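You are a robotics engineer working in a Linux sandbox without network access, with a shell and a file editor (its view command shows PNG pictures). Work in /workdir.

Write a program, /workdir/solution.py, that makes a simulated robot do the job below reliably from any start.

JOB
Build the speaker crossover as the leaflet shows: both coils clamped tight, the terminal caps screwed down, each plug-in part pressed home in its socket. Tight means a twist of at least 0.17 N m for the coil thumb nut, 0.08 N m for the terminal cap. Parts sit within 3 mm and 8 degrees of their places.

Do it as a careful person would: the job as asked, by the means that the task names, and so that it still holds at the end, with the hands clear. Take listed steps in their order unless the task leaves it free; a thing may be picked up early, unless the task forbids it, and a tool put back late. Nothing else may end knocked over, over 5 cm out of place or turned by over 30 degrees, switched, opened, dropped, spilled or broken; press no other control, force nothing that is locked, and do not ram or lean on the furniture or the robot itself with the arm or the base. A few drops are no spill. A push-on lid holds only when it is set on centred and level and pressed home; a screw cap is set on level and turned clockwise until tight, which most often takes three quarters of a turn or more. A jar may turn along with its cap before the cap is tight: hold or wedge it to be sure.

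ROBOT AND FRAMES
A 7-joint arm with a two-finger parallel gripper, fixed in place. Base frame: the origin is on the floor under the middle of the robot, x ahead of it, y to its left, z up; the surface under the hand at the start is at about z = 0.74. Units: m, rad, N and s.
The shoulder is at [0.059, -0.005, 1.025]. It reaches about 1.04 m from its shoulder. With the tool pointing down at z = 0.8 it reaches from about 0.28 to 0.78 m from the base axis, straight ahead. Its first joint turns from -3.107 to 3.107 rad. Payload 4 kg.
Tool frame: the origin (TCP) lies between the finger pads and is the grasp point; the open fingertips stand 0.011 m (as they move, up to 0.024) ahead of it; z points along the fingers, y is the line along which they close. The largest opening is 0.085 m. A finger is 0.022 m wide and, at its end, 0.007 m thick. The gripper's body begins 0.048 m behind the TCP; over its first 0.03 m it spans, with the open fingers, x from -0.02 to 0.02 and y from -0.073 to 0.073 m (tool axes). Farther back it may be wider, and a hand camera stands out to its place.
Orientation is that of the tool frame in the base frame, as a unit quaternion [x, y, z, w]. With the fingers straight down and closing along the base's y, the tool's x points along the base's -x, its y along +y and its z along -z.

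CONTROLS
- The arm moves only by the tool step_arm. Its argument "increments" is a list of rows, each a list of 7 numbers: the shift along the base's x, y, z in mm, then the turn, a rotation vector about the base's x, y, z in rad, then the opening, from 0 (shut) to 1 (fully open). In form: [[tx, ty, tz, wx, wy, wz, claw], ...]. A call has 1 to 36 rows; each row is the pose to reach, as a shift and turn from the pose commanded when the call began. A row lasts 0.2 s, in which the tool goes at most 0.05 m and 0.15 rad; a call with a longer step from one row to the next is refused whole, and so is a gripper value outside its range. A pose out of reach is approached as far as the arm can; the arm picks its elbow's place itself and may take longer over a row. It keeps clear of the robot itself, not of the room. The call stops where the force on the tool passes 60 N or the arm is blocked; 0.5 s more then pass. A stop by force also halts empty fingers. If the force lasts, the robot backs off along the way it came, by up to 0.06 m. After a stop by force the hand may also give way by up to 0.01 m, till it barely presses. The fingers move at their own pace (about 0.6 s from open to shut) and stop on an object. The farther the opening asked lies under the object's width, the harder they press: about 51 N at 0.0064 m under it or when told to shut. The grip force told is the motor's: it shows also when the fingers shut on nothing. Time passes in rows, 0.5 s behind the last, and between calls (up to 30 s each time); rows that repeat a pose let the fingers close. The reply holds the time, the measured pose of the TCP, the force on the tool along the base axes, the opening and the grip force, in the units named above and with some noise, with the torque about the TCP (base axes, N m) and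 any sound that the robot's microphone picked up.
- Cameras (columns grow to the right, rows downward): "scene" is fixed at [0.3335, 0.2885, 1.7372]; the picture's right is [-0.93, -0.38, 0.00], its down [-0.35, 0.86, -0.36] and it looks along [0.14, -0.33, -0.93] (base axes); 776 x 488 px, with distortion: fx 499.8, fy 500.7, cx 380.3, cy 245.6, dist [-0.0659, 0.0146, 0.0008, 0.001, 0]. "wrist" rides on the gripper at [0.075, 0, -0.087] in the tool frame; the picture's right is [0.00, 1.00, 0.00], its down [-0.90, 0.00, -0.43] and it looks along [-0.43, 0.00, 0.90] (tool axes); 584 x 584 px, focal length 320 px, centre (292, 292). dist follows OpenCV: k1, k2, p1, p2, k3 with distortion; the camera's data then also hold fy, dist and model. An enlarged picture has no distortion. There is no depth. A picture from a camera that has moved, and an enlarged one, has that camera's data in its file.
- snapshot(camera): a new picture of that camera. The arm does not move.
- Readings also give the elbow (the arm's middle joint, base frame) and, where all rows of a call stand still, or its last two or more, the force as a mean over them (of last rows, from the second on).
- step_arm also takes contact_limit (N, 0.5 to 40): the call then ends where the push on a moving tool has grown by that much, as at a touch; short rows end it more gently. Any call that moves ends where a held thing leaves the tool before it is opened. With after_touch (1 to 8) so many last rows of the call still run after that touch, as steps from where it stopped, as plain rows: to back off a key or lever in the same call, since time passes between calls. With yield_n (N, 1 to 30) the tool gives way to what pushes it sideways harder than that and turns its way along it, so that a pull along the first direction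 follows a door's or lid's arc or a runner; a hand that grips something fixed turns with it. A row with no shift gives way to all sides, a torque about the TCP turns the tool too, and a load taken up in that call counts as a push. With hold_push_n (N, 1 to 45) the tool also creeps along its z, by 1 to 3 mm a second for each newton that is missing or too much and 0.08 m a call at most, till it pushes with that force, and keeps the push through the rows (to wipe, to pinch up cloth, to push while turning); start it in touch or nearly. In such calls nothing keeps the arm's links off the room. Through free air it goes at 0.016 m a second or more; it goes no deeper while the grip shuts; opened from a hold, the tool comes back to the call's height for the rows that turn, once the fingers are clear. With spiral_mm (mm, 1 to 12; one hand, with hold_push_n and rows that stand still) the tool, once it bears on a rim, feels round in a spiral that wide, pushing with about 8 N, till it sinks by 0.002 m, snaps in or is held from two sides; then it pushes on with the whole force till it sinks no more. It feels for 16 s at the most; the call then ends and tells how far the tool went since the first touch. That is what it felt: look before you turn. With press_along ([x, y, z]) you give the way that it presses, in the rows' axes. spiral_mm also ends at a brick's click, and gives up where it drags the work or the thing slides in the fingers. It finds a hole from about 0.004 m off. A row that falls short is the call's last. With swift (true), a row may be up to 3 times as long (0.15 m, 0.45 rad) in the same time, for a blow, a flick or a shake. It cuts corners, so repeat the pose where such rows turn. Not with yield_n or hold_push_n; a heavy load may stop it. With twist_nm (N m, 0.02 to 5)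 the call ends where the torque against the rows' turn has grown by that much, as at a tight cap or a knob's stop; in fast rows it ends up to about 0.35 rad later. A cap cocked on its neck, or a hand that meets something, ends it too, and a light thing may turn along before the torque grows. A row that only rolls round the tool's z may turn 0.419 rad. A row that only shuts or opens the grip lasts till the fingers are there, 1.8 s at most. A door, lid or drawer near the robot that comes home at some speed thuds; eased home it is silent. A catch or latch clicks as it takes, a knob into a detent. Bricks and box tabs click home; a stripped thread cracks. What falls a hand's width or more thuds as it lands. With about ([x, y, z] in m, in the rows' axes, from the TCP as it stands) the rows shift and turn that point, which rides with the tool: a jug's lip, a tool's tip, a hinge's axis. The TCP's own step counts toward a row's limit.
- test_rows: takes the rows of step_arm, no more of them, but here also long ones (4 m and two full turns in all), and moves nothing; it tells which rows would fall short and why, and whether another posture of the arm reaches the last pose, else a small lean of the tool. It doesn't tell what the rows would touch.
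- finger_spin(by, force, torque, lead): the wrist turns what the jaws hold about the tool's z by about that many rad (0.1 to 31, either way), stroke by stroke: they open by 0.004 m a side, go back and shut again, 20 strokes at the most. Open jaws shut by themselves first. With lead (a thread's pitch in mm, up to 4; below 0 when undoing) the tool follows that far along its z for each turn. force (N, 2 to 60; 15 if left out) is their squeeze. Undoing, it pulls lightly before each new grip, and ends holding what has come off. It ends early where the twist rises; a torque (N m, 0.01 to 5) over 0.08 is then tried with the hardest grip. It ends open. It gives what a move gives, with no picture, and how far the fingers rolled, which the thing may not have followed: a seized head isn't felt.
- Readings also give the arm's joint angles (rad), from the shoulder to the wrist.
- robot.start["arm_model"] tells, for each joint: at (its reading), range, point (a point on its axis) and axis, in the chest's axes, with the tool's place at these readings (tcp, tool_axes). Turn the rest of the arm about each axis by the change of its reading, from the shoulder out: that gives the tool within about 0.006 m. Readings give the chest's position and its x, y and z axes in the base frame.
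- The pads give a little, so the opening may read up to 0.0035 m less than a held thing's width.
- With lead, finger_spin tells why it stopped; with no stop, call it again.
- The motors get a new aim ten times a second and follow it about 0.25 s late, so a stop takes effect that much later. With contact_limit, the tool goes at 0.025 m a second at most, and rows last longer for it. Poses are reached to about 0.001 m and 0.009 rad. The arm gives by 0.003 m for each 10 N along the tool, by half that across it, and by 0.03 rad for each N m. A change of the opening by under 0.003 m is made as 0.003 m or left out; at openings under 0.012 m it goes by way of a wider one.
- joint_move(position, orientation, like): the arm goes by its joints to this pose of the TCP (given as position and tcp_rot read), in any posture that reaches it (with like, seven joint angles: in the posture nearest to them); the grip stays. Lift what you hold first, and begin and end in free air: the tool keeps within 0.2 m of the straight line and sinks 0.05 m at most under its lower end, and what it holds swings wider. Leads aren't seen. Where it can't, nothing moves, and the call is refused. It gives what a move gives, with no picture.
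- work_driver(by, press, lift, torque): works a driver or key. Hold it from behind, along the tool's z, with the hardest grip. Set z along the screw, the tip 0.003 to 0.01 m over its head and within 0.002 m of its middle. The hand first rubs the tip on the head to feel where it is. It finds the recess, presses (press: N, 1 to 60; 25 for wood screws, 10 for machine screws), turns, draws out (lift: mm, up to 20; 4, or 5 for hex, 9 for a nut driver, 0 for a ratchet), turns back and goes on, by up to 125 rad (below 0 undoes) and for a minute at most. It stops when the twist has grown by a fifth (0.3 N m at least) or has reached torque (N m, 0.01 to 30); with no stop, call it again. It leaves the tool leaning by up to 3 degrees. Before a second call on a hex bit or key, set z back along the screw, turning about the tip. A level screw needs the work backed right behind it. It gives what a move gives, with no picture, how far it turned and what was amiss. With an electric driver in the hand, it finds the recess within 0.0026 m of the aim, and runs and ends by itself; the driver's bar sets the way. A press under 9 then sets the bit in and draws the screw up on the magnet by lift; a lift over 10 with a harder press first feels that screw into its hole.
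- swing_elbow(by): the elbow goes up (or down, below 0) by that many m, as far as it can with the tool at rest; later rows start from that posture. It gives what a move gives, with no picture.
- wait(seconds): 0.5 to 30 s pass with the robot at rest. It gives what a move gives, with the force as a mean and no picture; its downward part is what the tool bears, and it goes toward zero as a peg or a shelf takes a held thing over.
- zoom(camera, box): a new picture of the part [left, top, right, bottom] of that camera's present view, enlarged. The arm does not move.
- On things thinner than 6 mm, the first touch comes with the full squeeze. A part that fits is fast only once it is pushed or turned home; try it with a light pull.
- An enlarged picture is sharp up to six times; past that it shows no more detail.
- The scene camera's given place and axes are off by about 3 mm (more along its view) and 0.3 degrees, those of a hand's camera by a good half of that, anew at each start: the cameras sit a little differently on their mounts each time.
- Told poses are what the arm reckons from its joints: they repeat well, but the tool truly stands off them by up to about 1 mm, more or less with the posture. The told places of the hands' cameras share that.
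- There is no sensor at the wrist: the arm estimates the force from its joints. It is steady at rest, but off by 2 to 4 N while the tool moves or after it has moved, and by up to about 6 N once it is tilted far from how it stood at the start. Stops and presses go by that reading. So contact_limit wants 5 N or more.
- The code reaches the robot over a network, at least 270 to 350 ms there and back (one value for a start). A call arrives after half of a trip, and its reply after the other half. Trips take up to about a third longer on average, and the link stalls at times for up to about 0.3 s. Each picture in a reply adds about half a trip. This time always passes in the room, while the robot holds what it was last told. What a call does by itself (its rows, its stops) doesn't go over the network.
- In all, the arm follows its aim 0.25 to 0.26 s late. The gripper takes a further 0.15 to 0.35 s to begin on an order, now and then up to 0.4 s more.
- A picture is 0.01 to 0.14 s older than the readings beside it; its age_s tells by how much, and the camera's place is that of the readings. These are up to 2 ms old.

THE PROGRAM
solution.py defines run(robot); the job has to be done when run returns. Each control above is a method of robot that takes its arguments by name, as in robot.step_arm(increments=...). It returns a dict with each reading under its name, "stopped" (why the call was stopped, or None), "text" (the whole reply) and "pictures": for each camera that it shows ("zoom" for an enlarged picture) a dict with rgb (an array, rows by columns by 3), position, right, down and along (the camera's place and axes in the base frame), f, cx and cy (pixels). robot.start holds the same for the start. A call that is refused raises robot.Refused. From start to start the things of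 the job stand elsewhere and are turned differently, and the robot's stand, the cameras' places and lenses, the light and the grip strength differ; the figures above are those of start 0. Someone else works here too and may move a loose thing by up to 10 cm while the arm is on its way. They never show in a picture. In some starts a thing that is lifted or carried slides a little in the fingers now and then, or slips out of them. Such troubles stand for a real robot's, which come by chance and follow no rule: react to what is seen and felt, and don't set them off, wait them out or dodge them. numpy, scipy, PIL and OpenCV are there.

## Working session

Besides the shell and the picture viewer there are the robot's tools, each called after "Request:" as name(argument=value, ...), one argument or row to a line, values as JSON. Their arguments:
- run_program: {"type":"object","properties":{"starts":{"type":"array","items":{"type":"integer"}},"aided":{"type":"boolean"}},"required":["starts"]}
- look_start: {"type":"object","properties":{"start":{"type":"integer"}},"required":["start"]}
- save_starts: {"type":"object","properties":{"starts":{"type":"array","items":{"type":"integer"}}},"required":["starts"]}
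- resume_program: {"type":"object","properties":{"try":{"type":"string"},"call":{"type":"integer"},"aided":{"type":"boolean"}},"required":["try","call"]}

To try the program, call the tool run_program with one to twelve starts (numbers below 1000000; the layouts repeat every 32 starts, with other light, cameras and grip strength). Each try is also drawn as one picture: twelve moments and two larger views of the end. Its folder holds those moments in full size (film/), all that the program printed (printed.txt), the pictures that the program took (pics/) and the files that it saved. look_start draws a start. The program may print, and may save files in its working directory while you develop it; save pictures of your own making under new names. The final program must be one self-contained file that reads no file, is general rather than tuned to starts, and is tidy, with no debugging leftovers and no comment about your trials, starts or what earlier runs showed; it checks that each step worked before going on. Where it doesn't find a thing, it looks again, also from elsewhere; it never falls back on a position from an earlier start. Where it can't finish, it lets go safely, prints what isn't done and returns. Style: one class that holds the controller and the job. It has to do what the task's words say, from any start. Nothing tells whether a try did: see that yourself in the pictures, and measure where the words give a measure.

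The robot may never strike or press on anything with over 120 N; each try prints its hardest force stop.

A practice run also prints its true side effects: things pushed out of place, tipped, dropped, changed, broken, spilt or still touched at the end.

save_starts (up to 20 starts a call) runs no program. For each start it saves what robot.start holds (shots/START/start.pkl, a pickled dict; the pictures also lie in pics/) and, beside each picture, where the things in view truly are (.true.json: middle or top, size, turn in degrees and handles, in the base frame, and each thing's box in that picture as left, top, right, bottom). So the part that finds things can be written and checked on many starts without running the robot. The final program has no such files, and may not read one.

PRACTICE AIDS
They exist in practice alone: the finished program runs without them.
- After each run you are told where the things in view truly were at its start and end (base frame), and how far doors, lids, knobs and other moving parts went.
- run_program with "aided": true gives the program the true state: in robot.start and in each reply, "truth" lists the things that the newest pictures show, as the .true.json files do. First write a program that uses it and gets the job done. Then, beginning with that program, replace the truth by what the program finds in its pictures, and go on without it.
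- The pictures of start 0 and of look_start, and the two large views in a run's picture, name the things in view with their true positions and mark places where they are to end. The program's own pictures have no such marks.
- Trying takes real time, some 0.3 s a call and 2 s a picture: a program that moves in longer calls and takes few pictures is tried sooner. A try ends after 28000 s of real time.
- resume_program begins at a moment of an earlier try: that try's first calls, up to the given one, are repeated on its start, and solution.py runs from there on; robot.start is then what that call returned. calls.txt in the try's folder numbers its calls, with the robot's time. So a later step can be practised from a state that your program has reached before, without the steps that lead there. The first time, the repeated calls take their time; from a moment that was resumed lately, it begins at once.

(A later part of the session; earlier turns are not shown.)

```bash
cd /workdir && cat src/e_job.py
```

```text
    # ------------------------------------------------------------ finding the parts

    def unmounted(self):
        return [spec for spec in KIT if spec not in self.mounted]

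    def survey(self):
        """Looks the whole table over for the parts that are not yet mounted, each time from other places."""
        aside = np.array([(0, 0), (45, 35), (-45, -25), (40, -35), (-40, 40)][self.surveys % 5])
        self.surveys += 1
        views = []
        for row, y in enumerate((-180, -20, 140)):
            for x in (-300, -100, 100, 300)[::(-1) ** row]:
                with suppress(Trouble):
                    views.append(self.view_of(self.look((*((x, y) + aside), 10), 140, (0, -20, 310))))
        if len(views) < 6:
            raise Trouble('the table cannot be looked over')
        if self.white is None:
            self.white = find_white(views)
            score, edge = find_leaflet(views, self.white)
            if score > 0.4:
                self.leaflet = Solid(edge @ turn('x', -33) @ shift(0, 47, 150), (215, 50, 153), 0)
        taken = fixtures() + [body_of(spec, seat_of(spec), 3) for spec in self.mounted]

        def trust(spec, point):
            if distance(self.leaflet, point) < 0 or point[2] > 25 and min(distance(solid, point) for solid in taken) < 3:
                return 0
            doubts = sum(other.size == spec.size and np.linalg.norm(point - place) < 15 for other, place in self.doubted)
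            return 0.5 ** (doubts + (abs(point[0]) > 390))

        self.loose = find_parts(views, self.unmounted(), self.white, trust)

    def inspect(self, spec):
        """Looks closely at a loose part from two sides, makes sure that it is this part, and gives its pose."""
        middle, axis = self.loose[spec][:3, 3], self.loose[spec][:3, 2]
        heading = bearing(axis) + 90 * spec.round if abs(axis[2]) < 0.8 else 0
        side = carry(turn('z', heading + 55 * self.attempt), (60, 0, 0))
        views = [self.view_of(self.look(middle, 0.6 * max(spec.size) + 18, sign * side + (0, -15, 165))) for sign in (1, -1)]
        part = fit_loose(spec, middle, views, self.white)
        scores = judge(spec, part, views, self.white)
        rivals = [rival for rival in kinds_of(self.unmounted()) if rival.size != spec.size and filling(rival, part, views, self.white) > 0.3]
        rival_scores = [judge(rival, fit_loose(rival, part[:3, 3], views, self.white), views, self.white).mean() for rival in rivals]
        if scores.min() < 0.17 or max(rival_scores, default=0) > 1.15 * scores.mean():
            self.doubted.append((spec, middle))
            del self.loose[spec]
            raise Trouble('it is not where it was seen')
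        self.loose[spec] = part
        return part

    # ------------------------------------------------------------ taking and setting down

    def choose_grip(self, spec, part, detour):
        """The best grip on a loose part: (tool pose, opening, width held, whether it can be mounted from it).
        Other grips serve to set the part down in a better way; `detour` is what that costs."""
        solids, flat = self.solids(without=spec), laid_flat(spec, part) is not None
        options = []
        for holds in holds_of(spec):
            sample_hold = holds.tools[holds.costs.argmin()]
            tool = part @ sample_hold
            if lean_of(tool) > MOST_LEAN or abs(tool[2, 1]) > 0.6:
                continue
            cost = self.effort(tool) + 2 * abs(tool[2, 1])
            rest_cost, down = best_rest(spec, sample_hold)
            options.append((cost + rest_cost + detour, holds, resting(spec, down), False))
            if flat and holds.width == spec.size[0] and holds.pitch in ((-30, -35, -40) if spec.pitch else (0,)):
                seats = seats_of(spec)[::1 if spec.pitch else 3]
                options += [(cost + self.effort(seat @ sample_hold), holds, seat, True) for seat in seats]

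        def tightness(tools, widths, around, least):
            gaps = np.min([clearance(tools, width, around) for width in widths], 0)
            return np.where(gaps < least, np.inf, 0.5 * ramp(-gaps, -3.5, -1) + 3 * np.maximum(1 - gaps, 0))

        best_cost, best = 50, None
        for cost, holds, end, direct in sorted(options, key=lambda option: option[0]):
            if cost > best_cost:
                break
            around = solids if direct else [block((-900, 900, -900, 900), MAT_TOP - 4)]
            costs = cost + holds.costs + tightness(end @ holds.tools, (holds.width, holds.width + RELEASE), around, 1)
            if direct and spec.kind in TORQUES:
                costs = costs + np.hypot(*holds.tools[:, :2, 3].T) / 4
            hopeful = np.flatnonzero(costs < best_cost)
            for play, extra in ((14, 0), (6, 0.4)) if len(hopeful) else ():
                tools = part @ holds.tools[hopeful]
                totals = costs[hopeful] + extra + tightness(tools, (holds.width, holds.width + play), solids, -0.7 * (not direct) + direct)
                if totals.min() < best_cost:
                    best_cost, best = totals.min(), (tools[totals.argmin()], holds.width + play, holds.width, direct)
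        if best_cost > detour + 4.5:
            for tool, width, cost in pinches_of(spec, part):
                cost += detour + 3 + self.effort(tool) + best_rest(spec, inv(part) @ tool)[0]
                if cost < best_cost and (cost := cost + tightness([tool], (width, width + 6), solids, -0.7)[0]) < best_cost:
                    best_cost, best = cost, (tool, width + 6, width, False)
        if best is None:
            raise Trouble('the fingers cannot get at it')
        return best

    def pick(self, spec, detour):
        """Takes the part up; tells whether it can be mounted as it is held."""
        part = self.inspect(spec)
        tool, self.width, width, direct = self.choose_grip(spec, part, detour)
        self.travel(backed_off(tool, 32), then=[tool])
        if not self.feel_way(tool, 10):
            self.move(tool)
        if np.linalg.norm((self.hand - tool)[:3, 3]) > 2.5:
            self.barred.append(tool)
            raise Trouble('the fingers met something')
        hand = placed(tool, self.hand[:3, 3])
        self.set_fingers(width - SQUEEZE)
        if not -3 < self.reading['width'] * 1000 - width < 2.5:
            self.barred.append(tool)
            self.set_fingers(width + 12)
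            del self.loose[spec]
            raise Trouble('the fingers missed it')
        self.carried, self.held = spec, inv(hand) @ part
        self.held[1, 3] = 0
        del self.loose[spec]
        self.back_off(35)
        self.check_grip()
        return direct

    def is_holding(self):
        return self.held is not None and self.reading['width'] * 1000 > self.width + 2

    def check_grip(self):
        if not self.is_holding():
            raise Trouble('it slipped out of the fingers')

    def look_at_held(self):
        """Sees how the part sits in the fingers now, and gives the view. A tilt too slight to be sure of counts as none."""
        self.check_grip()
        spec, expected = self.carried, self.hand @ self.held
        view = self.view_of(self.take_picture(carry(expected, 0.4 * foot_of(spec)), 0.6 * max(spec.size) + 16))
        part = fit_held(spec, expected, self.hand, view, self.white)
        tilt = np.cross(part[:3, 2], expected[:3, 2])
        if np.linalg.norm(tilt) < np.radians(4):
            part = placed(pose(rotvec=tilt) @ part, part[:3, 3])
        self.held = inv(self.hand) @ part
        return view

    def release(self, play):
        self.set_fingers(self.reading['width'] * 1000 + play)
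        self.held = None

    def set_down(self):
        """Lays the held part on a free spot of the mat, turned so that it is easy to take for mounting."""
        spec, solids = self.carried, self.solids()
        rest = resting(spec, best_rest(spec, inv(self.held))[1])
        spots = np.mgrid[-290:291:36, -180:81:26, 0:1].reshape(3, -1).T
        room = np.min([distance(solid, spots + (0, 0, MAT_TOP + 5)) for solid in solids[2:]], 0) - max(spec.size) / 2
        parts, costs = [], []
        for spot, gap in zip(spots[room > 18], room[room > 18]):
            for part in shift(*spot) @ spins('z', range(0, 360, 30)) @ rest:
                cost = np.linalg.norm(spot[:2] - self.hand[:2, 3]) / 600 + ramp(-gap, -45, -18)
                cost += 3 * arm_strain(tool_pose(spot + (0, 30, 40), 0), self.shoulder)
                if abs(part[2, 2]) < 0.5:
                    again = tool_pose(part[:3, 3] + (0, 0, 14), bearing(part[:3, 2]), np.cross((0, 0, 0.96), part[:3, 2]))
                    cost += min(self.effort(again), 9) + 5 * (clearance([again], 45, solids[2:])[0] < 8)
                parts.append(part)
                costs.append(cost)
        tools = [part @ inv(self.held) for part in parts]
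        index = self.easiest([shift(z=8) @ tool for tool in tools], self.width + 20, 0, costs=costs)
        self.travel(shift(z=20) @ tools[index], then=[tools[index]])
        self.check_grip()
        self.feel_way(shift(z=-3) @ tools[index], 6, slowly=9)
        self.release(12)
        self.loose[spec] = parts[index]
        self.back_off(35)

    # ------------------------------------------------------------ mounting

    def over(self, seat, height):
        """The tool pose that has the held part so high over its seat."""
        return shift(z=height) @ seat @ inv(self.held)

    def offset_from(self, seat):
        """Where the held part's foot is, from where it is to be."""
        return carry(self.hand @ self.held, foot_of(self.carried)) - carry(seat, foot_of(self.carried))

    def thread_on(self, seat, entry):
        """Lowers the held part over its stud or post as far as it goes freely; tells whether it got there."""
        self.feel_way(self.over(seat, entry - 3), 8, slowly=9)
        if self.offset_from(seat)[2] > entry - 1.5:
            self.command(self.robot.step_arm, increments=self.rows([self.aim] * 5), hold_push_n=10, spiral_mm=4)
            seat = shift(*self.offset_from(seat)[:2]) @ seat
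        enough = entry - 2.2 if self.carried.kind in TORQUES else 2.5
        for force in (8, 11, 14):
            self.feel_way(self.over(seat, -1.5), force, slowly=12)
            if self.offset_from(seat)[2] < enough:
                return True
        return False

    def plug_in(self, seat):
        """Pushes the held part's pins straight into their bores, rocking a round part to line them up.
        Tells whether it snapped in, or at least bears the full push upright."""
        self.snapped = False
        if not self.follow(between(self.aim, self.over(seat, 3), 0.7)):
            self.press(self.over(seat, -1.5)[2, 3], 9 * self.carried.round, seat[:3, 3])
        return self.snapped or 0 < self.offset_from(seat)[2] < PIN_LENGTH - 3

    def mount(self, spec):
        """Sets the held part onto its stud or post, or its pins into their socket, and keeps hold of it."""
        entry = PIN_LENGTH if spec.pitch else (STUD_TOPS | POST_TOPS)[spec.place[:2]] - spec.place[2]
        width, seats = self.width + SQUEEZE + RELEASE, seats_of(spec)
        seat = seats[self.easiest(seats @ inv(self.held), width, 0.5)]
        self.travel(self.over(seat, entry + 12), then=[self.over(seat, 0)])
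        for _ in range(3):
            view = self.look_at_held()
            tool, goal = self.over(seat, 0), seat
            if clearance([tool], width, self.solids())[0] < -0.5 or lean_of(tool) > (50 if spec.pitch else 4):
                raise Trouble('it has slid in the fingers')
            if spec.pitch:
                # The picture tells nothing along its line of sight, so after a miss the aim goes nearer or farther.
                sight = np.linspace(spec.place, view.eye, 30)[3:]
                hidden = min(distance(solid, sight).min() for solid in self.solids()) < 1
                onward = carry(turn('z', bearing(spec.place - view.eye)), ((0, 1.5, -1.5)[self.misses % 3], 0, 0))
                goal = shift(*onward + (0 if hidden else find_socket(spec, view, self.white))) @ seat
            if stopped := self.move(self.over(goal, entry + 6), stride=8) or self.move(self.over(goal, entry + 2), stride=1):
                raise Trouble(stopped)
            went_on = self.plug_in(goal) if spec.pitch else self.thread_on(goal, entry)
            self.check_grip()
            self.misses = 0 if went_on else self.misses + 1
            if went_on:
                self.mounted.append(spec)
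                return
            self.move(shift(z=entry + 12 - self.offset_from(seat)[2]) @ self.aim, stride=4)
        raise Trouble('it does not go on')

    def feel_top(self, spec):
        """Touches the part in its place with the shut fingers; tells how far it stands higher than it should."""
        beside = 16 if spec.place[:2] in STUD_TOPS else 0
        top = np.add(spec.place, (0, 0, spec.size[2] + finger_tip(0)))
        tools = [tool_pose(top, yaw) @ shift(x=beside) for yaw in range(0, 360, 30)]
        tool = tools[self.easiest([shift(z=2) @ tool for tool in tools], 0, 1)]
        self.width = 0.0
        self.travel(shift(z=16) @ tool, then=[tool])
        self.feel_way(shift(z=-5) @ tool, 7, slowly=16)
        return (self.hand - tool)[2, 3]

    def screw_down(self, spec):
        """Turns the nut or cap between the fingers until it is tight; tells whether it got so."""
        if np.linalg.norm(self.hand[:2, 3] - spec.place[:2]) > 1.8 and self.held is not None:
            self.release(8)
            self.move(placed(self.aim, (*spec.place[:2], self.hand[2, 3])))
        self.held = None
        for _ in range(4):
            stopped = self.command(self.robot.finger_spin, by=20, force=20, torque=TORQUES[spec.kind], lead=1)
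            self.width = self.reading['width'] * 1000
            if stopped:
                return 'torque asked for' in stopped
        return False

    def fasten(self, spec):
        """Screws or presses the mounted part home, and feels that it sits at its height."""
        fast = spec.kind in ('coil', 'disc')
        if self.held is not None:
            if spec.kind in TORQUES:
                fast = self.screw_down(spec)
            else:
                self.release(RELEASE)
            self.back_off(45)
        for last in (False, False, True):
            proud = self.feel_top(spec)
            if fast and -3 < proud < 1.3:
                return self.back_off(20)
            if last or not -3 < proud < (6.5 if spec.pitch else 12):
                break
            if spec.pitch:
                lowest = self.hand[2, 3] - proud - 3
                self.follow(between(self.aim, shift(z=-9) @ self.aim, 1))
                self.press(lowest)
                fast = True
            self.back_off(25)
            if spec.kind in TORQUES:
                self.width = spec.size[0] + 10.0
                height = spec.size[2] + proud - 7.5 + finger_tip(spec.size[0])
                tool = placed(self.aim, np.add(spec.place, (0, 0, height)))
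                self.move(shift(z=20) @ tool, stride=8)
                self.feel_way(tool, 10)
                fast = self.screw_down(spec)
                self.back_off(25)
        if proud < -3 or spec.pitch:
            self.mounted.remove(spec)
            if proud > -3:
                self.loose[spec] = shift(z=proud) @ seat_of(spec)
        raise Trouble('it is not in its place' if proud < -3 else f'it stands {proud:.1f} mm too high')

    # ------------------------------------------------------------ the job

    def put_aside(self, spec):
        self.pick(spec, 0)
        self.set_down()

    def bring(self, spec):
        """Fetches the part and mounts it; one that lies awkwardly is first set down in a better way."""
        if spec not in self.loose:
            self.survey()
        if spec not in self.loose:
            raise Trouble('it was not found')
        for other, part in list(self.loose.items()):
            hemming = self.attempt > 2 and np.linalg.norm((part - self.loose[spec])[:3, 3]) < 30 + max(spec.size) / 2
            if other != spec and (inside(BOARD, *part[:2, 3]) or hemming):
                self.put_aside(other)
        self.calibrate(known=True)
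        for detour in (4, 8, 12, 12, 12):
            if self.pick(spec, detour):
                return self.mount(spec)
            self.set_down()
        raise Trouble('it cannot be turned the right way')

    def free_hand(self):
        """After trouble: gets the hand clear and empty. A part lost over its place may well have dropped into it."""
        if self.held is not None and not self.is_holding() and np.linalg.norm(self.offset_from(seat_of(self.carried))[:2]) < 6:
            self.mounted.append(self.carried)
            self.held = None
        self.back_off(max(100 - self.hand[2, 3], 5))
        if self.is_holding():
            self.look_at_held()
            self.set_down()
        self.held = None

    def install(self, spec):
        for self.attempt in range(14):
            try:
                if self.attempt:
                    self.free_hand()
                if spec not in self.mounted:
                    self.bring(spec)
                self.fasten(spec)
                return True
            except (Trouble, self.robot.Refused) as trouble:
                print(f'{spec.name}: {trouble}')
        return False

    def build(self):
        left = list(KIT)
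        try:
            self.locate_board()
            self.calibrate(known=False)
            while left and self.install(left[0]):
                left.pop(0)
            self.free_hand()
        except (Trouble, self.robot.Refused) as trouble:
            print(trouble)
        self.width = 85.0
        self.back_off(max(200 - self.hand[2, 3], 5))
        print('Not done: ' + ', '.join(spec.name for spec in left) if left else 'The crossover is built.')


def run(robot):
    Crossover(robot).build()
```

```bash
cd /workdir && cat src/d_arm.py && cat dev_wrap.py
```

```text
class Trouble(Exception):
    """A step did not work out."""


class Crossover:
    """The controller and the job."""

    def __init__(self, robot):
        self.robot = robot
        self.reading = robot.start
        self.width = 85.0
        self.lag = np.eye(4)  # the commanded pose in the frame of the measured one
        self.frame = np.eye(4)
        self.camera = inv(self.hand) @ camera_pose(robot.start['pictures']['wrist'])
        self.camera_error = np.eye(4)
        self.leaflet = Solid(shift(0, 160, 0) @ turn('x', -15) @ shift(0, 50, 135), (280, 50, 135), 0)
        self.white = None
        self.loose = {}  # the poses of the parts that lie about, by spec
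        self.mounted = []
        self.carried = None  # the spec of the part last taken up
        self.held = None  # its pose in the tool frame, while it is held
        self.surveys = 0
        self.attempt = 0  # at the present part
        self.misses = 0  # at its place
        self.snapped = False  # whether it was heard to snap home
        self.doubted = []  # (spec, point) where a closer look showed no such part
        self.barred = []  # tool poses that did not work out

    # ------------------------------------------------------------ moving

    @property
    def hand(self):
        """The measured pose of the tool."""
        rotvec = Rotation.from_quat(self.reading['tcp_rot']).as_rotvec()
        return inv(self.frame) @ pose(np.array(self.reading['position']) * 1000, rotvec)

    @property
    def aim(self):
        """The commanded pose of the tool, from which rows count."""
        return self.hand @ self.lag

    @property
    def shoulder(self):
        return carry(inv(self.frame), (60, 0, 1025))

    def solids(self, without=None):
        """All that the hand has to keep clear of."""
        loose = [(spec, part) for spec, part in self.loose.items() if spec != without]
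        return (fixtures() + SURROUNDINGS + [self.leaflet] + [body_of(spec, part, 1.5) for spec, part in loose]
                + [pins_of(spec, part) for spec, part in loose if spec.pitch]
                + [body_of(spec, seat_of(spec)) for spec in self.mounted if spec != without])

    def rows(self, path):
        """The rows that lead through the poses of the path."""
        axes, start, rows, last = self.frame[:3, :3], self.aim, [], np.zeros(3)
        for tool in path:
            rotvec = rotvec_of(tool @ inv(start))
            other_way = rotvec * (1 - 2 * np.pi / max(np.linalg.norm(rotvec), 1e-9))
            last = min(rotvec, other_way, key=lambda option: np.linalg.norm(option - last))
            rows.append([*map(float, axes @ (tool - start)[:3, 3]), *map(float, axes @ last), self.width / 85])
        return rows

    def command(self, control, **arguments):
        """Uses a control that leaves the arm at rest where it ends."""
        self.reading, self.lag = control(**arguments), np.eye(4)
        self.snapped |= 'snap' in str(self.reading.get('heard'))
        return self.reading['stopped']

    def follow(self, path, **options):
        """Runs a path of small steps; tells why it ended early, if it did."""
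        while path:
            rows = self.rows(path[:36])
            count = next((index for index, row in enumerate(rows) if np.linalg.norm(row[3:6]) > 3), len(rows))
            if self.command(self.robot.step_arm, increments=rows[:count], **options):
                return self.reading['stopped']
            lag, path = inv(self.hand) @ path[count - 1], path[count:]
            if np.linalg.norm(lag[:3, 3]) > 15 or np.linalg.norm(rotvec_of(lag)) > 0.1:
                return 'out of reach'
            self.lag = lag
        return None

    def glide(self, path):
        """Runs a path through free air and lets the arm settle, so that its reading tells the commanded pose."""
        stopped = self.follow(path + path[-1:] * 3)
        gap = max(np.linalg.norm(self.lag[:3, 3]), 150 * np.linalg.norm(rotvec_of(self.lag)))
        kept = 0.5 / max(gap, 1)
        self.lag = pose(kept * self.lag[:3, 3], kept * rotvec_of(self.lag))
        return stopped

    def move(self, goal, stride=40):
        return self.glide(between(self.aim, goal, stride))

    def in_reach(self, path):
        picks = np.unique(np.linspace(0, len(path) - 1, 36).round().astype(int))
        rows = self.rows(path)
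        try:
            return 'would fall short' not in self.robot.test_rows(increments=[rows[index] for index in picks])
        except self.robot.Refused:
            return False

    def wrist_roll(self, tool):
        """The last joint's angle in this pose, roughly, in degrees; its stops lie near 180 either way."""
        return wrap(lean_and_yaw(tool)[1] - bearing(tool[:3, 3] - 309.5 * tool[:3, 2] - self.shoulder) - 180)

    def routes(self, goal, level):
        """Paths to the goal by way of a safe level, the likeliest first."""
        start = self.aim
        joints = np.degrees(self.reading['joint angles'])
        roll = joints[6] - joints[4] * np.cos(np.radians(joints[5]))
        roll += wrap(self.wrist_roll(start) - roll)
        rolled = roll + wrap(lean_and_yaw(goal)[1] - lean_and_yaw(start)[1])
        rolled += wrap(self.wrist_roll(goal) - rolled)
        extra_turns = sorted((0, -360, 360), key=lambda extra: abs(rolled + extra) + 0.07 * abs(extra))[:2]
        first, last = (placed(tool, (*tool[:2, 3], max(tool[2, 3], level))) for tool in (start, goal))
        middle = np.array([*(self.shoulder[:2] + (0, 480)), level + 40])
        # A lean to one side decides which way round the wrist swings where it is stretched out.
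        for (early, late), extra in product(((0, 0), (0.4, 0), (-0.4, 0), (0, 0.4), (0, -0.4)), extra_turns):
            up, over = (placed(pose(rotvec=(0, sway / 2, 0)) @ tool, tool[:3, 3]) for tool, sway in ((first, early), (last, late)))
            if early == late:
                yield between(start, up, 40) + between(up, over, 45, extra) + between(over, goal, 30)
            before, after = (tool_pose(middle, lean_and_yaw(tool)[1], (0, sway, 0)) for tool, sway in ((start, early), (goal, late)))
            yield (between(start, up, 40) + between(up, before, 45) + between(before, after, 45, extra)
                   + between(after, over, 45) + between(over, goal, 30))

    def travel(self, goal, then=()):
        """Goes to a pose in free air, on a route from whose end the poses `then` are in reach too."""
        onward = [step for before, after in zip([goal, *then], then) for step in between(before, after, 40)]
        level = 105 if self.held is None else 130 if self.carried.pitch else 118
        for fresh_posture in (False, True):
            if fresh_posture:
                self.unwind(goal)
            for path in self.routes(goal, level):
                gaps = clearance([self.hand] + path, self.width, [self.leaflet])
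                if gaps.min() > min(gaps[0], gaps[-1], 12) - 2 and self.in_reach(path + onward):
                    if stopped := self.glide(path):
                        raise Trouble(stopped)
                    return
        self.barred.append(goal)
        raise Trouble('no route for the arm')

    def unwind(self, goal):
        """Takes the plain posture, high over the table, with the wrist rolled for this goal."""
        self.move(shift(z=max(170 - self.hand[2, 3], 0)) @ self.aim)
        for roll, height in product((np.clip(self.wrist_roll(goal), -140, 140), 0), (220, 340)):
            tool = self.frame @ tool_pose((*(self.shoulder[:2] + (0, 450)), height), roll + 270)
            like = [np.radians(bearing(self.frame[:3, 1])), 0.3, 0, 1.6, 0, 1.25, np.radians(roll)]
            with suppress(self.robot.Refused):
                self.command(self.robot.joint_move, position=(tool[:3, 3] / 1000).tolist(), like=[*map(float, like)],
                             orientation=Rotation.from_matrix(tool[:3, :3]).as_quat().tolist())
                return

    def effort(self, tool):
        """A cost for choosing between poses: awkwardness, lean, the turn that it takes to get there, past failures."""
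        strain, roll = arm_strain(tool, self.shoulder), self.wrist_roll(tool)
        if strain > 0.9:
            return np.inf
        failures = sum(np.linalg.norm((tool - other)[:3, 3]) < 60 and np.linalg.norm((tool - other)[:3, :3]) < 0.45
                       for other in self.barred)
        return (strain + np.radians(lean_of(tool)) + abs(roll - self.wrist_roll(self.hand)) / 200
                + 0.5 * ramp(abs(roll), 150, 180) + 2 * failures)

    def easiest(self, tools, width, room, without=None, costs=0):
        """The index of the easiest of these poses among those that leave the hand so much room."""
        costs = np.array([self.effort(tool) for tool in tools]) + costs
        order = np.argsort(costs)[:np.isfinite(costs).sum()]
        for first in range(0, len(order), 40):
            some = order[first:first + 40]
            roomy = clearance(np.array(tools)[some], width, self.solids(without)) > room
            if roomy.any():
                return some[roomy.argmax()]
        raise Trouble('no room for the hand')

    def set_fingers(self, width):
        self.width = float(np.clip(width, 0, 85))
        self.follow([self.aim])

    def feel_way(self, goal, force, slowly=0):
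        """Goes towards the goal until something is touched, the last stretch of this length very slowly."""
        start = self.aim
        way = (goal - start)[:3, 3]
        near = shift(*-way * min(slowly / np.linalg.norm(way), 1)) @ goal
        stopped = self.follow(between(start, near, 4) + between(near, goal, 1), contact_limit=force)
        if stopped:
            self.lag = inv(self.hand) @ placed(goal, start[:3, 3] + way * ((self.hand - start)[:3, 3] @ way) / (way @ way))
        return stopped

    def press(self, lowest, rocking=0, pivot=(0, 0, 0)):
        """Aims ever lower, which the arm's give turns into a growing push, until a part snaps home, the push is
        at its limit or the hand is down at the lowest level. Meanwhile rocks by so many degrees about the pivot."""
        for _ in range(10):
            low = shift(z=-3) @ self.aim
            path = [shift(*pivot) @ turn('z', rocking * np.sin(2 * np.pi * share)) @ inv(shift(*pivot)) @ shift(z=3 * share) @ low
                    for share in np.linspace(1, 0, 5 + rocking)]
            if self.command(self.robot.step_arm, increments=self.rows(path)):
                break
            self.lag = inv(self.hand) @ low
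            if self.snapped or self.reading['wrist_force'][2] > MOST_PUSH or self.hand[2, 3] < lowest:
                break
        self.move(placed(self.aim, self.hand[:3, 3] - (0, 0, 0.5)), stride=3)

    def back_off(self, length):
        self.move(backed_off(self.aim, length), stride=15)

    # ------------------------------------------------------------ looking

    def view_of(self, picture):
        return make_view(picture, inv(self.frame) @ camera_pose(picture) @ self.camera_error)

    def crop(self, tool, point, radius):
        """The square of the hand camera's picture that holds a ball round the point, or None if it is behind."""
        lens = self.robot.start['pictures']['wrist']
        x, y, depth = carry(inv(tool @ self.camera), point)
        if depth < 30:
            return None
        column, row = lens['cx'] + lens['f'] * x / depth, lens['cy'] + lens['f'] * y / depth
        half = max(lens['f'] * radius * np.linalg.norm((x, y, depth)) / depth ** 2, 48)
        return np.array([column - half, row - half, column + half, row + half])

    def take_picture(self, point, radius):
        box = np.clip(self.crop(self.hand, point, radius), 0, 584).round().astype(int)
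        return self.robot.zoom(camera='wrist', box=box.tolist())['pictures']['zoom']

    def look(self, point, radius, offset, rolls=None):
        """A picture of the ball round the point, taken from about that offset, with no finger in the way."""
        point = np.asarray(point, float)
        outward = np.append((point - self.shoulder)[:2], 0)
        outward /= np.linalg.norm(outward)
        yaws = [bearing(outward) + 180 + roll for roll in rolls or range(-165, 166, 30)]
        yaws += [] if rolls else [lean_and_yaw(self.hand)[1]]
        tools, costs = [], []
        for back in (0, -40, 40, 80, 120, 170, 220):
            for lean in np.radians([0, 12, 24, 36, -12]):
                for yaw in yaws:
                    tool = tool_pose((0, 0, 0), yaw, lean * np.cross(outward, (0, 0, 1)))
                    tool[:3, 3] = point + offset - back * outward - carry(tool, self.camera[:3, 3])
                    box = self.crop(tool, point, radius)
                    if box is not None:
                        tools.append(tool)
                        costs.append(abs(back) / 50 + max(-box[:2].min(), box[2] - 584, box[3] - 345, 0) / 15)
        self.width = 85.0
        self.travel(tools[self.easiest(tools, self.width, 12, costs=costs)])
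        return self.take_picture(point, radius)

    def locate_board(self):
        """Finds the job frame with both cameras, moving the arm aside if it hides too much."""
        pictures, home = list(self.robot.start['pictures'].values()), self.hand
        for angle in (40, -40, 0, None):
            score, frame = find_mat([make_view(picture, camera_pose(picture)) for picture in pictures])
            if score > 0.4:
                self.frame = frame
                return
            if angle is not None:
                self.move(turn('z', angle - bearing(home[:3, 3])) @ home)
                pictures += [self.robot.snapshot(camera=name)['pictures'][name] for name in ('scene', 'wrist')]
        raise Trouble('the board was not found')

    def calibrate(self, known):
        """Fits the board's pose and the hand camera's true mount to the free sockets' bores, seen from several sides.
        Once they are known, one look tells whether the board has been shifted."""
        rough, mount, seen = self.frame, self.camera_error, []
        bores = np.vstack([bores_of(spec) for spec in KIT if spec.pitch and spec not in self.mounted])
        spread = (5, 5, 0.05, 1, *[0.01] * 6) if known else (30, 30, 0.7, 5, 2, 2, 2, 1.2, 1.2, 1.2)

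        def residuals(values):
            self.frame = rough @ pose(values[:3], (0, 0, values[3] / 100))
            self.camera_error = mount @ pose(values[4:7], values[7:] / 300)
            errors = [values / spread * 0.4]
            for picture, points, pixels in seen:
                view = self.view_of(picture)
                scale = np.linalg.norm(points - view.eye, axis=1, keepdims=True) / picture['f']
                errors.append(((project(view, points) - pixels) * scale).ravel())
            return np.concatenate(errors)

        values = np.zeros(10)
        sign = -1 if self.wrist_roll(self.hand) > 0 else 1
        for count, roll in enumerate((-150, -60, 30, 120, 150, -20, -110, 75)):
            middle = bores.mean(0) + (np.ptp(bores[:, 0]) * 0.3 * (-1) ** count * (count > 0), 0, 0)
            height = 230 if count == 0 else 160
            picture = self.look(middle, 0.47 * height, (0, 0, height), None if known and not count else [sign * roll])
            points, pixels = find_bores(self.view_of(picture), bores, 12 if known or seen else 30)
            if len(points):
                seen.append((picture, points, pixels))
                if known and len(seen) == 1 and np.median(np.hypot(*residuals(values)[10:].reshape(-1, 2).T)) < 0.8:
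                    return
                values = least_squares(residuals, values, loss='soft_l1', f_scale=0.3).x
                if np.median(np.abs(residuals(values)[10:])) < 0.4 and len(seen) >= 4:
                    return
        self.frame = rough
        if not known:
            raise Trouble('the sockets were not found')


# ================= DEV ONLY
import pickle, time as _time
ONLY = None
#ONLY#
_log = open('log.txt', 'w'); _data = []; _job = [None]
def log(*a):
    j = _job[0]; print(f"{j.reading['time']:6.1f}" if j else '', *a, file=_log); _log.flush()
def _f(v, n=1): return '[' + ' '.join(f'{x:.{n}f}' for x in np.ravel(v)) + ']'
def _T(T): return f'{_f(T[:3,3])} z{_f(T[:3,2],2)} x{_f(T[:3,0],2)}'
def _pack(v): return (cv2.imencode('.jpg', v.rgb, [cv2.IMWRITE_JPEG_QUALITY, 97])[1], v.matrix, v.eye)
def _truth(j, r, spec, near):
    best = min(((np.linalg.norm(carry(inv(j.frame), np.array(t['centre']) * 1000) - near), i, t) for i, t in enumerate(r.get('truth', [])) if 'size' in t and max(t['size']) < .06), default=None)
    return None if best is None else dict(best[2], P=carry(inv(j.frame), np.array(best[2]['centre']) * 1000))
class _Proxy:
    def __init__(s, robot): s.r = robot; s.start = robot.start; s.Refused = robot.Refused; s.n = 0; s.last = {}
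    def __getattr__(s, name):
        def call(**k):
            s.n += 1
            try: r = getattr(s.r, name)(**k)
            except s.Refused as e:
                log('   REFUSED', name, str(e)[:200]); raise
            j = _job[0]
            if name in ('zoom', 'snapshot'): s.last = r
            elif name == 'test_rows':
                if 'would fall short' in r: log('   short', r['text'][:160].replace('\n', ' '))
            else:
                j.reading = r; o = {a: b for a, b in k.items() if a not in ('increments', 'position', 'orientation', 'like')}
                if o or r['stopped'] or r.get('heard', 'snap') != 'snap' or name != 'step_arm' or len(k.get('increments', [])) == 1 and r['gripper_force'] > 1:
                    extra = {a: b for a, b in r.items() if not a.startswith(('joints allow', 'stopped in')) and a not in ('time', 'position', 'tcp_rot', 'wrist_force', 'wrist_torque', 'width', 'gripper_force', 'joint angles', 'elbow', 'chest position', 'chest axes', 'stopped', 'text', 'pictures', 'truth', 'mean force', 'stops so far')}
                    log(f'   #{s.n}', name[:6], *o.values(), _f(j.hand[:3, 3]), 'F' + _f(r['wrist_force'], 0), f"w{r['width']*1000:.1f} g{r['gripper_force']:.0f}", (r['stopped'] or '').replace('the force on the tool changed by as much as was asked', 'TOUCH').replace('stopped in ', '').split('; the commanded')[0][:130], extra or '')
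            return r
        return call
def _wrap(name, after=None):
    f = getattr(Crossover, name)
    def g(self, *a, **k):
        log(f'#{self.robot.n}', name, a[0].name if a and isinstance(a[0], Spec) else '') if after is None else None
        r = f(self, *a, **k)
        if after: after(self, r, *a)
        return r
    setattr(Crossover, name, g)
for _n in ('survey', 'install', 'mount', 'set_down', 'free_hand', 'unwind'): _wrap(_n)
_wrap('choose_grip', lambda j, r, spec, part, detour: log('  grip', _T(r[0]), f'lean{lean_of(r[0]):.0f} open{r[1]-r[2]} direct={r[3]} strain{arm_strain(r[0], j.shoulder):.1f}'))
_wrap('feel_top', lambda j, r, spec: log(f'  proud {r:.2f}'))
for _n in ('plug_in', 'thread_on'): _wrap(_n, lambda j, r, seat, *x: log('  IN', r, _f(j.offset_from(seat)), f'lean{lean_of(j.hand):.0f} head{bearing(j.hand[:3,2]):.0f}'))
_press = Crossover.press
def _pr(self, *a):
    cmd, tr = self.command, []
    def c(*b, **k):
        r = cmd(*b, **k); tr.append(f"{self.hand[2,3]-a[0]:.1f}:{self.reading['wrist_force'][2]:.0f}"); return r
    self.command = c; _press(self, *a); del self.command; log('  press', *tr, 'SNAP' * self.snapped)
Crossover.press = _pr
_cal = Crossover.calibrate
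def _calib(self, known):
    f, n = self.frame, self.robot.n; _cal(self, known); d = inv(f) @ self.frame
    if self.robot.n - n > 8 or np.abs(d - np.eye(4)).max() > 1e-6: log('  calibrated', self.robot.n - n, _f(d[:3, 3]), f'{bearing(d[:3,0]):.2f}')
Crossover.calibrate = _calib
_fl, _fh, _fp = fit_loose, fit_held, find_parts
_insurvey = [0]
def find_parts(views, wanted, white, trust):
    _insurvey[0] = 1; r = _fp(views, wanted, white, trust); _insurvey[0] = 0
    log('  found', ' '.join(str(KIT.index(s)) + _f(p[:2, 3], 0) for s, p in r.items()), 'missing', [s.name for s in wanted if s not in r])
    _data.append(dict(kind='survey', views=[_pack(v) for v in views], white=white, parts={s.name: p for s, p in r.items()}, n=_job[0].robot.n))
    return r
def fit_loose(spec, middle, views, white):
    T = _fl(spec, middle, views, white)
    if not _insurvey[0] and spec in _job[0].loose and np.linalg.norm(_job[0].loose[spec][:3, 3] - middle) < 1e-6:
        j = _job[0]; c = carry(T, (0, 0, -4 * bool(spec.pitch))); t = _truth(j, j.robot.last, spec, c)
        log('  seen', _T(T), spec.name[:9], _f(judge(spec, T, views, white), 2), 'flat' if laid_flat(spec, T) is not None else '', f"err{_f(c - t['P'])} tilt{t['tilt']}" if t else '')
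        _data.append(dict(kind='loose', spec=spec.name, views=[_pack(v) for v in views], white=white, T=T, middle=middle, truth=t, n=j.robot.n))
    return T
def fit_held(spec, expected, hand, view, white):
    T = _fh(spec, expected, hand, view, white); j = _job[0]; c = carry(T, (0, 0, -4 * bool(spec.pitch))); t = _truth(j, j.robot.last, spec, c)
    log('  held F' + _f(j.reading['wrist_force'], 0), 'd', _f((T - expected)[:3, 3]), 'rot', _f(np.degrees(rotvec_of(T @ inv(expected)))), f"err{_f(c - t['P'])} tilt{t['tilt']}/{np.degrees(np.arccos(min(1,T[2,2]))):.0f}" if t else '')
    _data.append(dict(kind='held', spec=spec.name, views=[_pack(view)], white=white, T=T, expected=expected, hand=hand, truth=t, n=j.robot.n))
    return T
_fs = find_socket
def find_socket(spec, view, white):
    r = _fs(spec, view, white); log('  socket', _f(r)); return r
_print = print
class _GiveUp(Exception): pass
def print(*a, **k):
    if 'file' in k: return _print(*a, **k)
    log('!!', *a)
    if a[0] is not None and ': ' in str(a[0]) and not str(a[0]).startswith('Not done'):
        if _job[0].attempt >= MOST: raise _GiveUp
    else: _print(*a, **k)
MOST = 3 if ONLY else 7
def run(robot):
    job = _job[0] = Crossover(_Proxy(robot))
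    inst = job.install
    def install(spec):
        try: return inst(spec) if ONLY is None or KIT.index(spec) in ONLY else True
        except _GiveUp:
            _print('gave up', spec.name); log('GAVE UP', spec.name)
            with suppress(Trouble): job.free_hand()
            job.held = None
            return spec.kind in ('plug', 'cap', 'nut')
    job.install = install
    try: job.build()
    finally:
        pickle.dump(dict(data=_data, frame=job.frame, err=job.camera_error), open('data.pkl', 'wb'))
```

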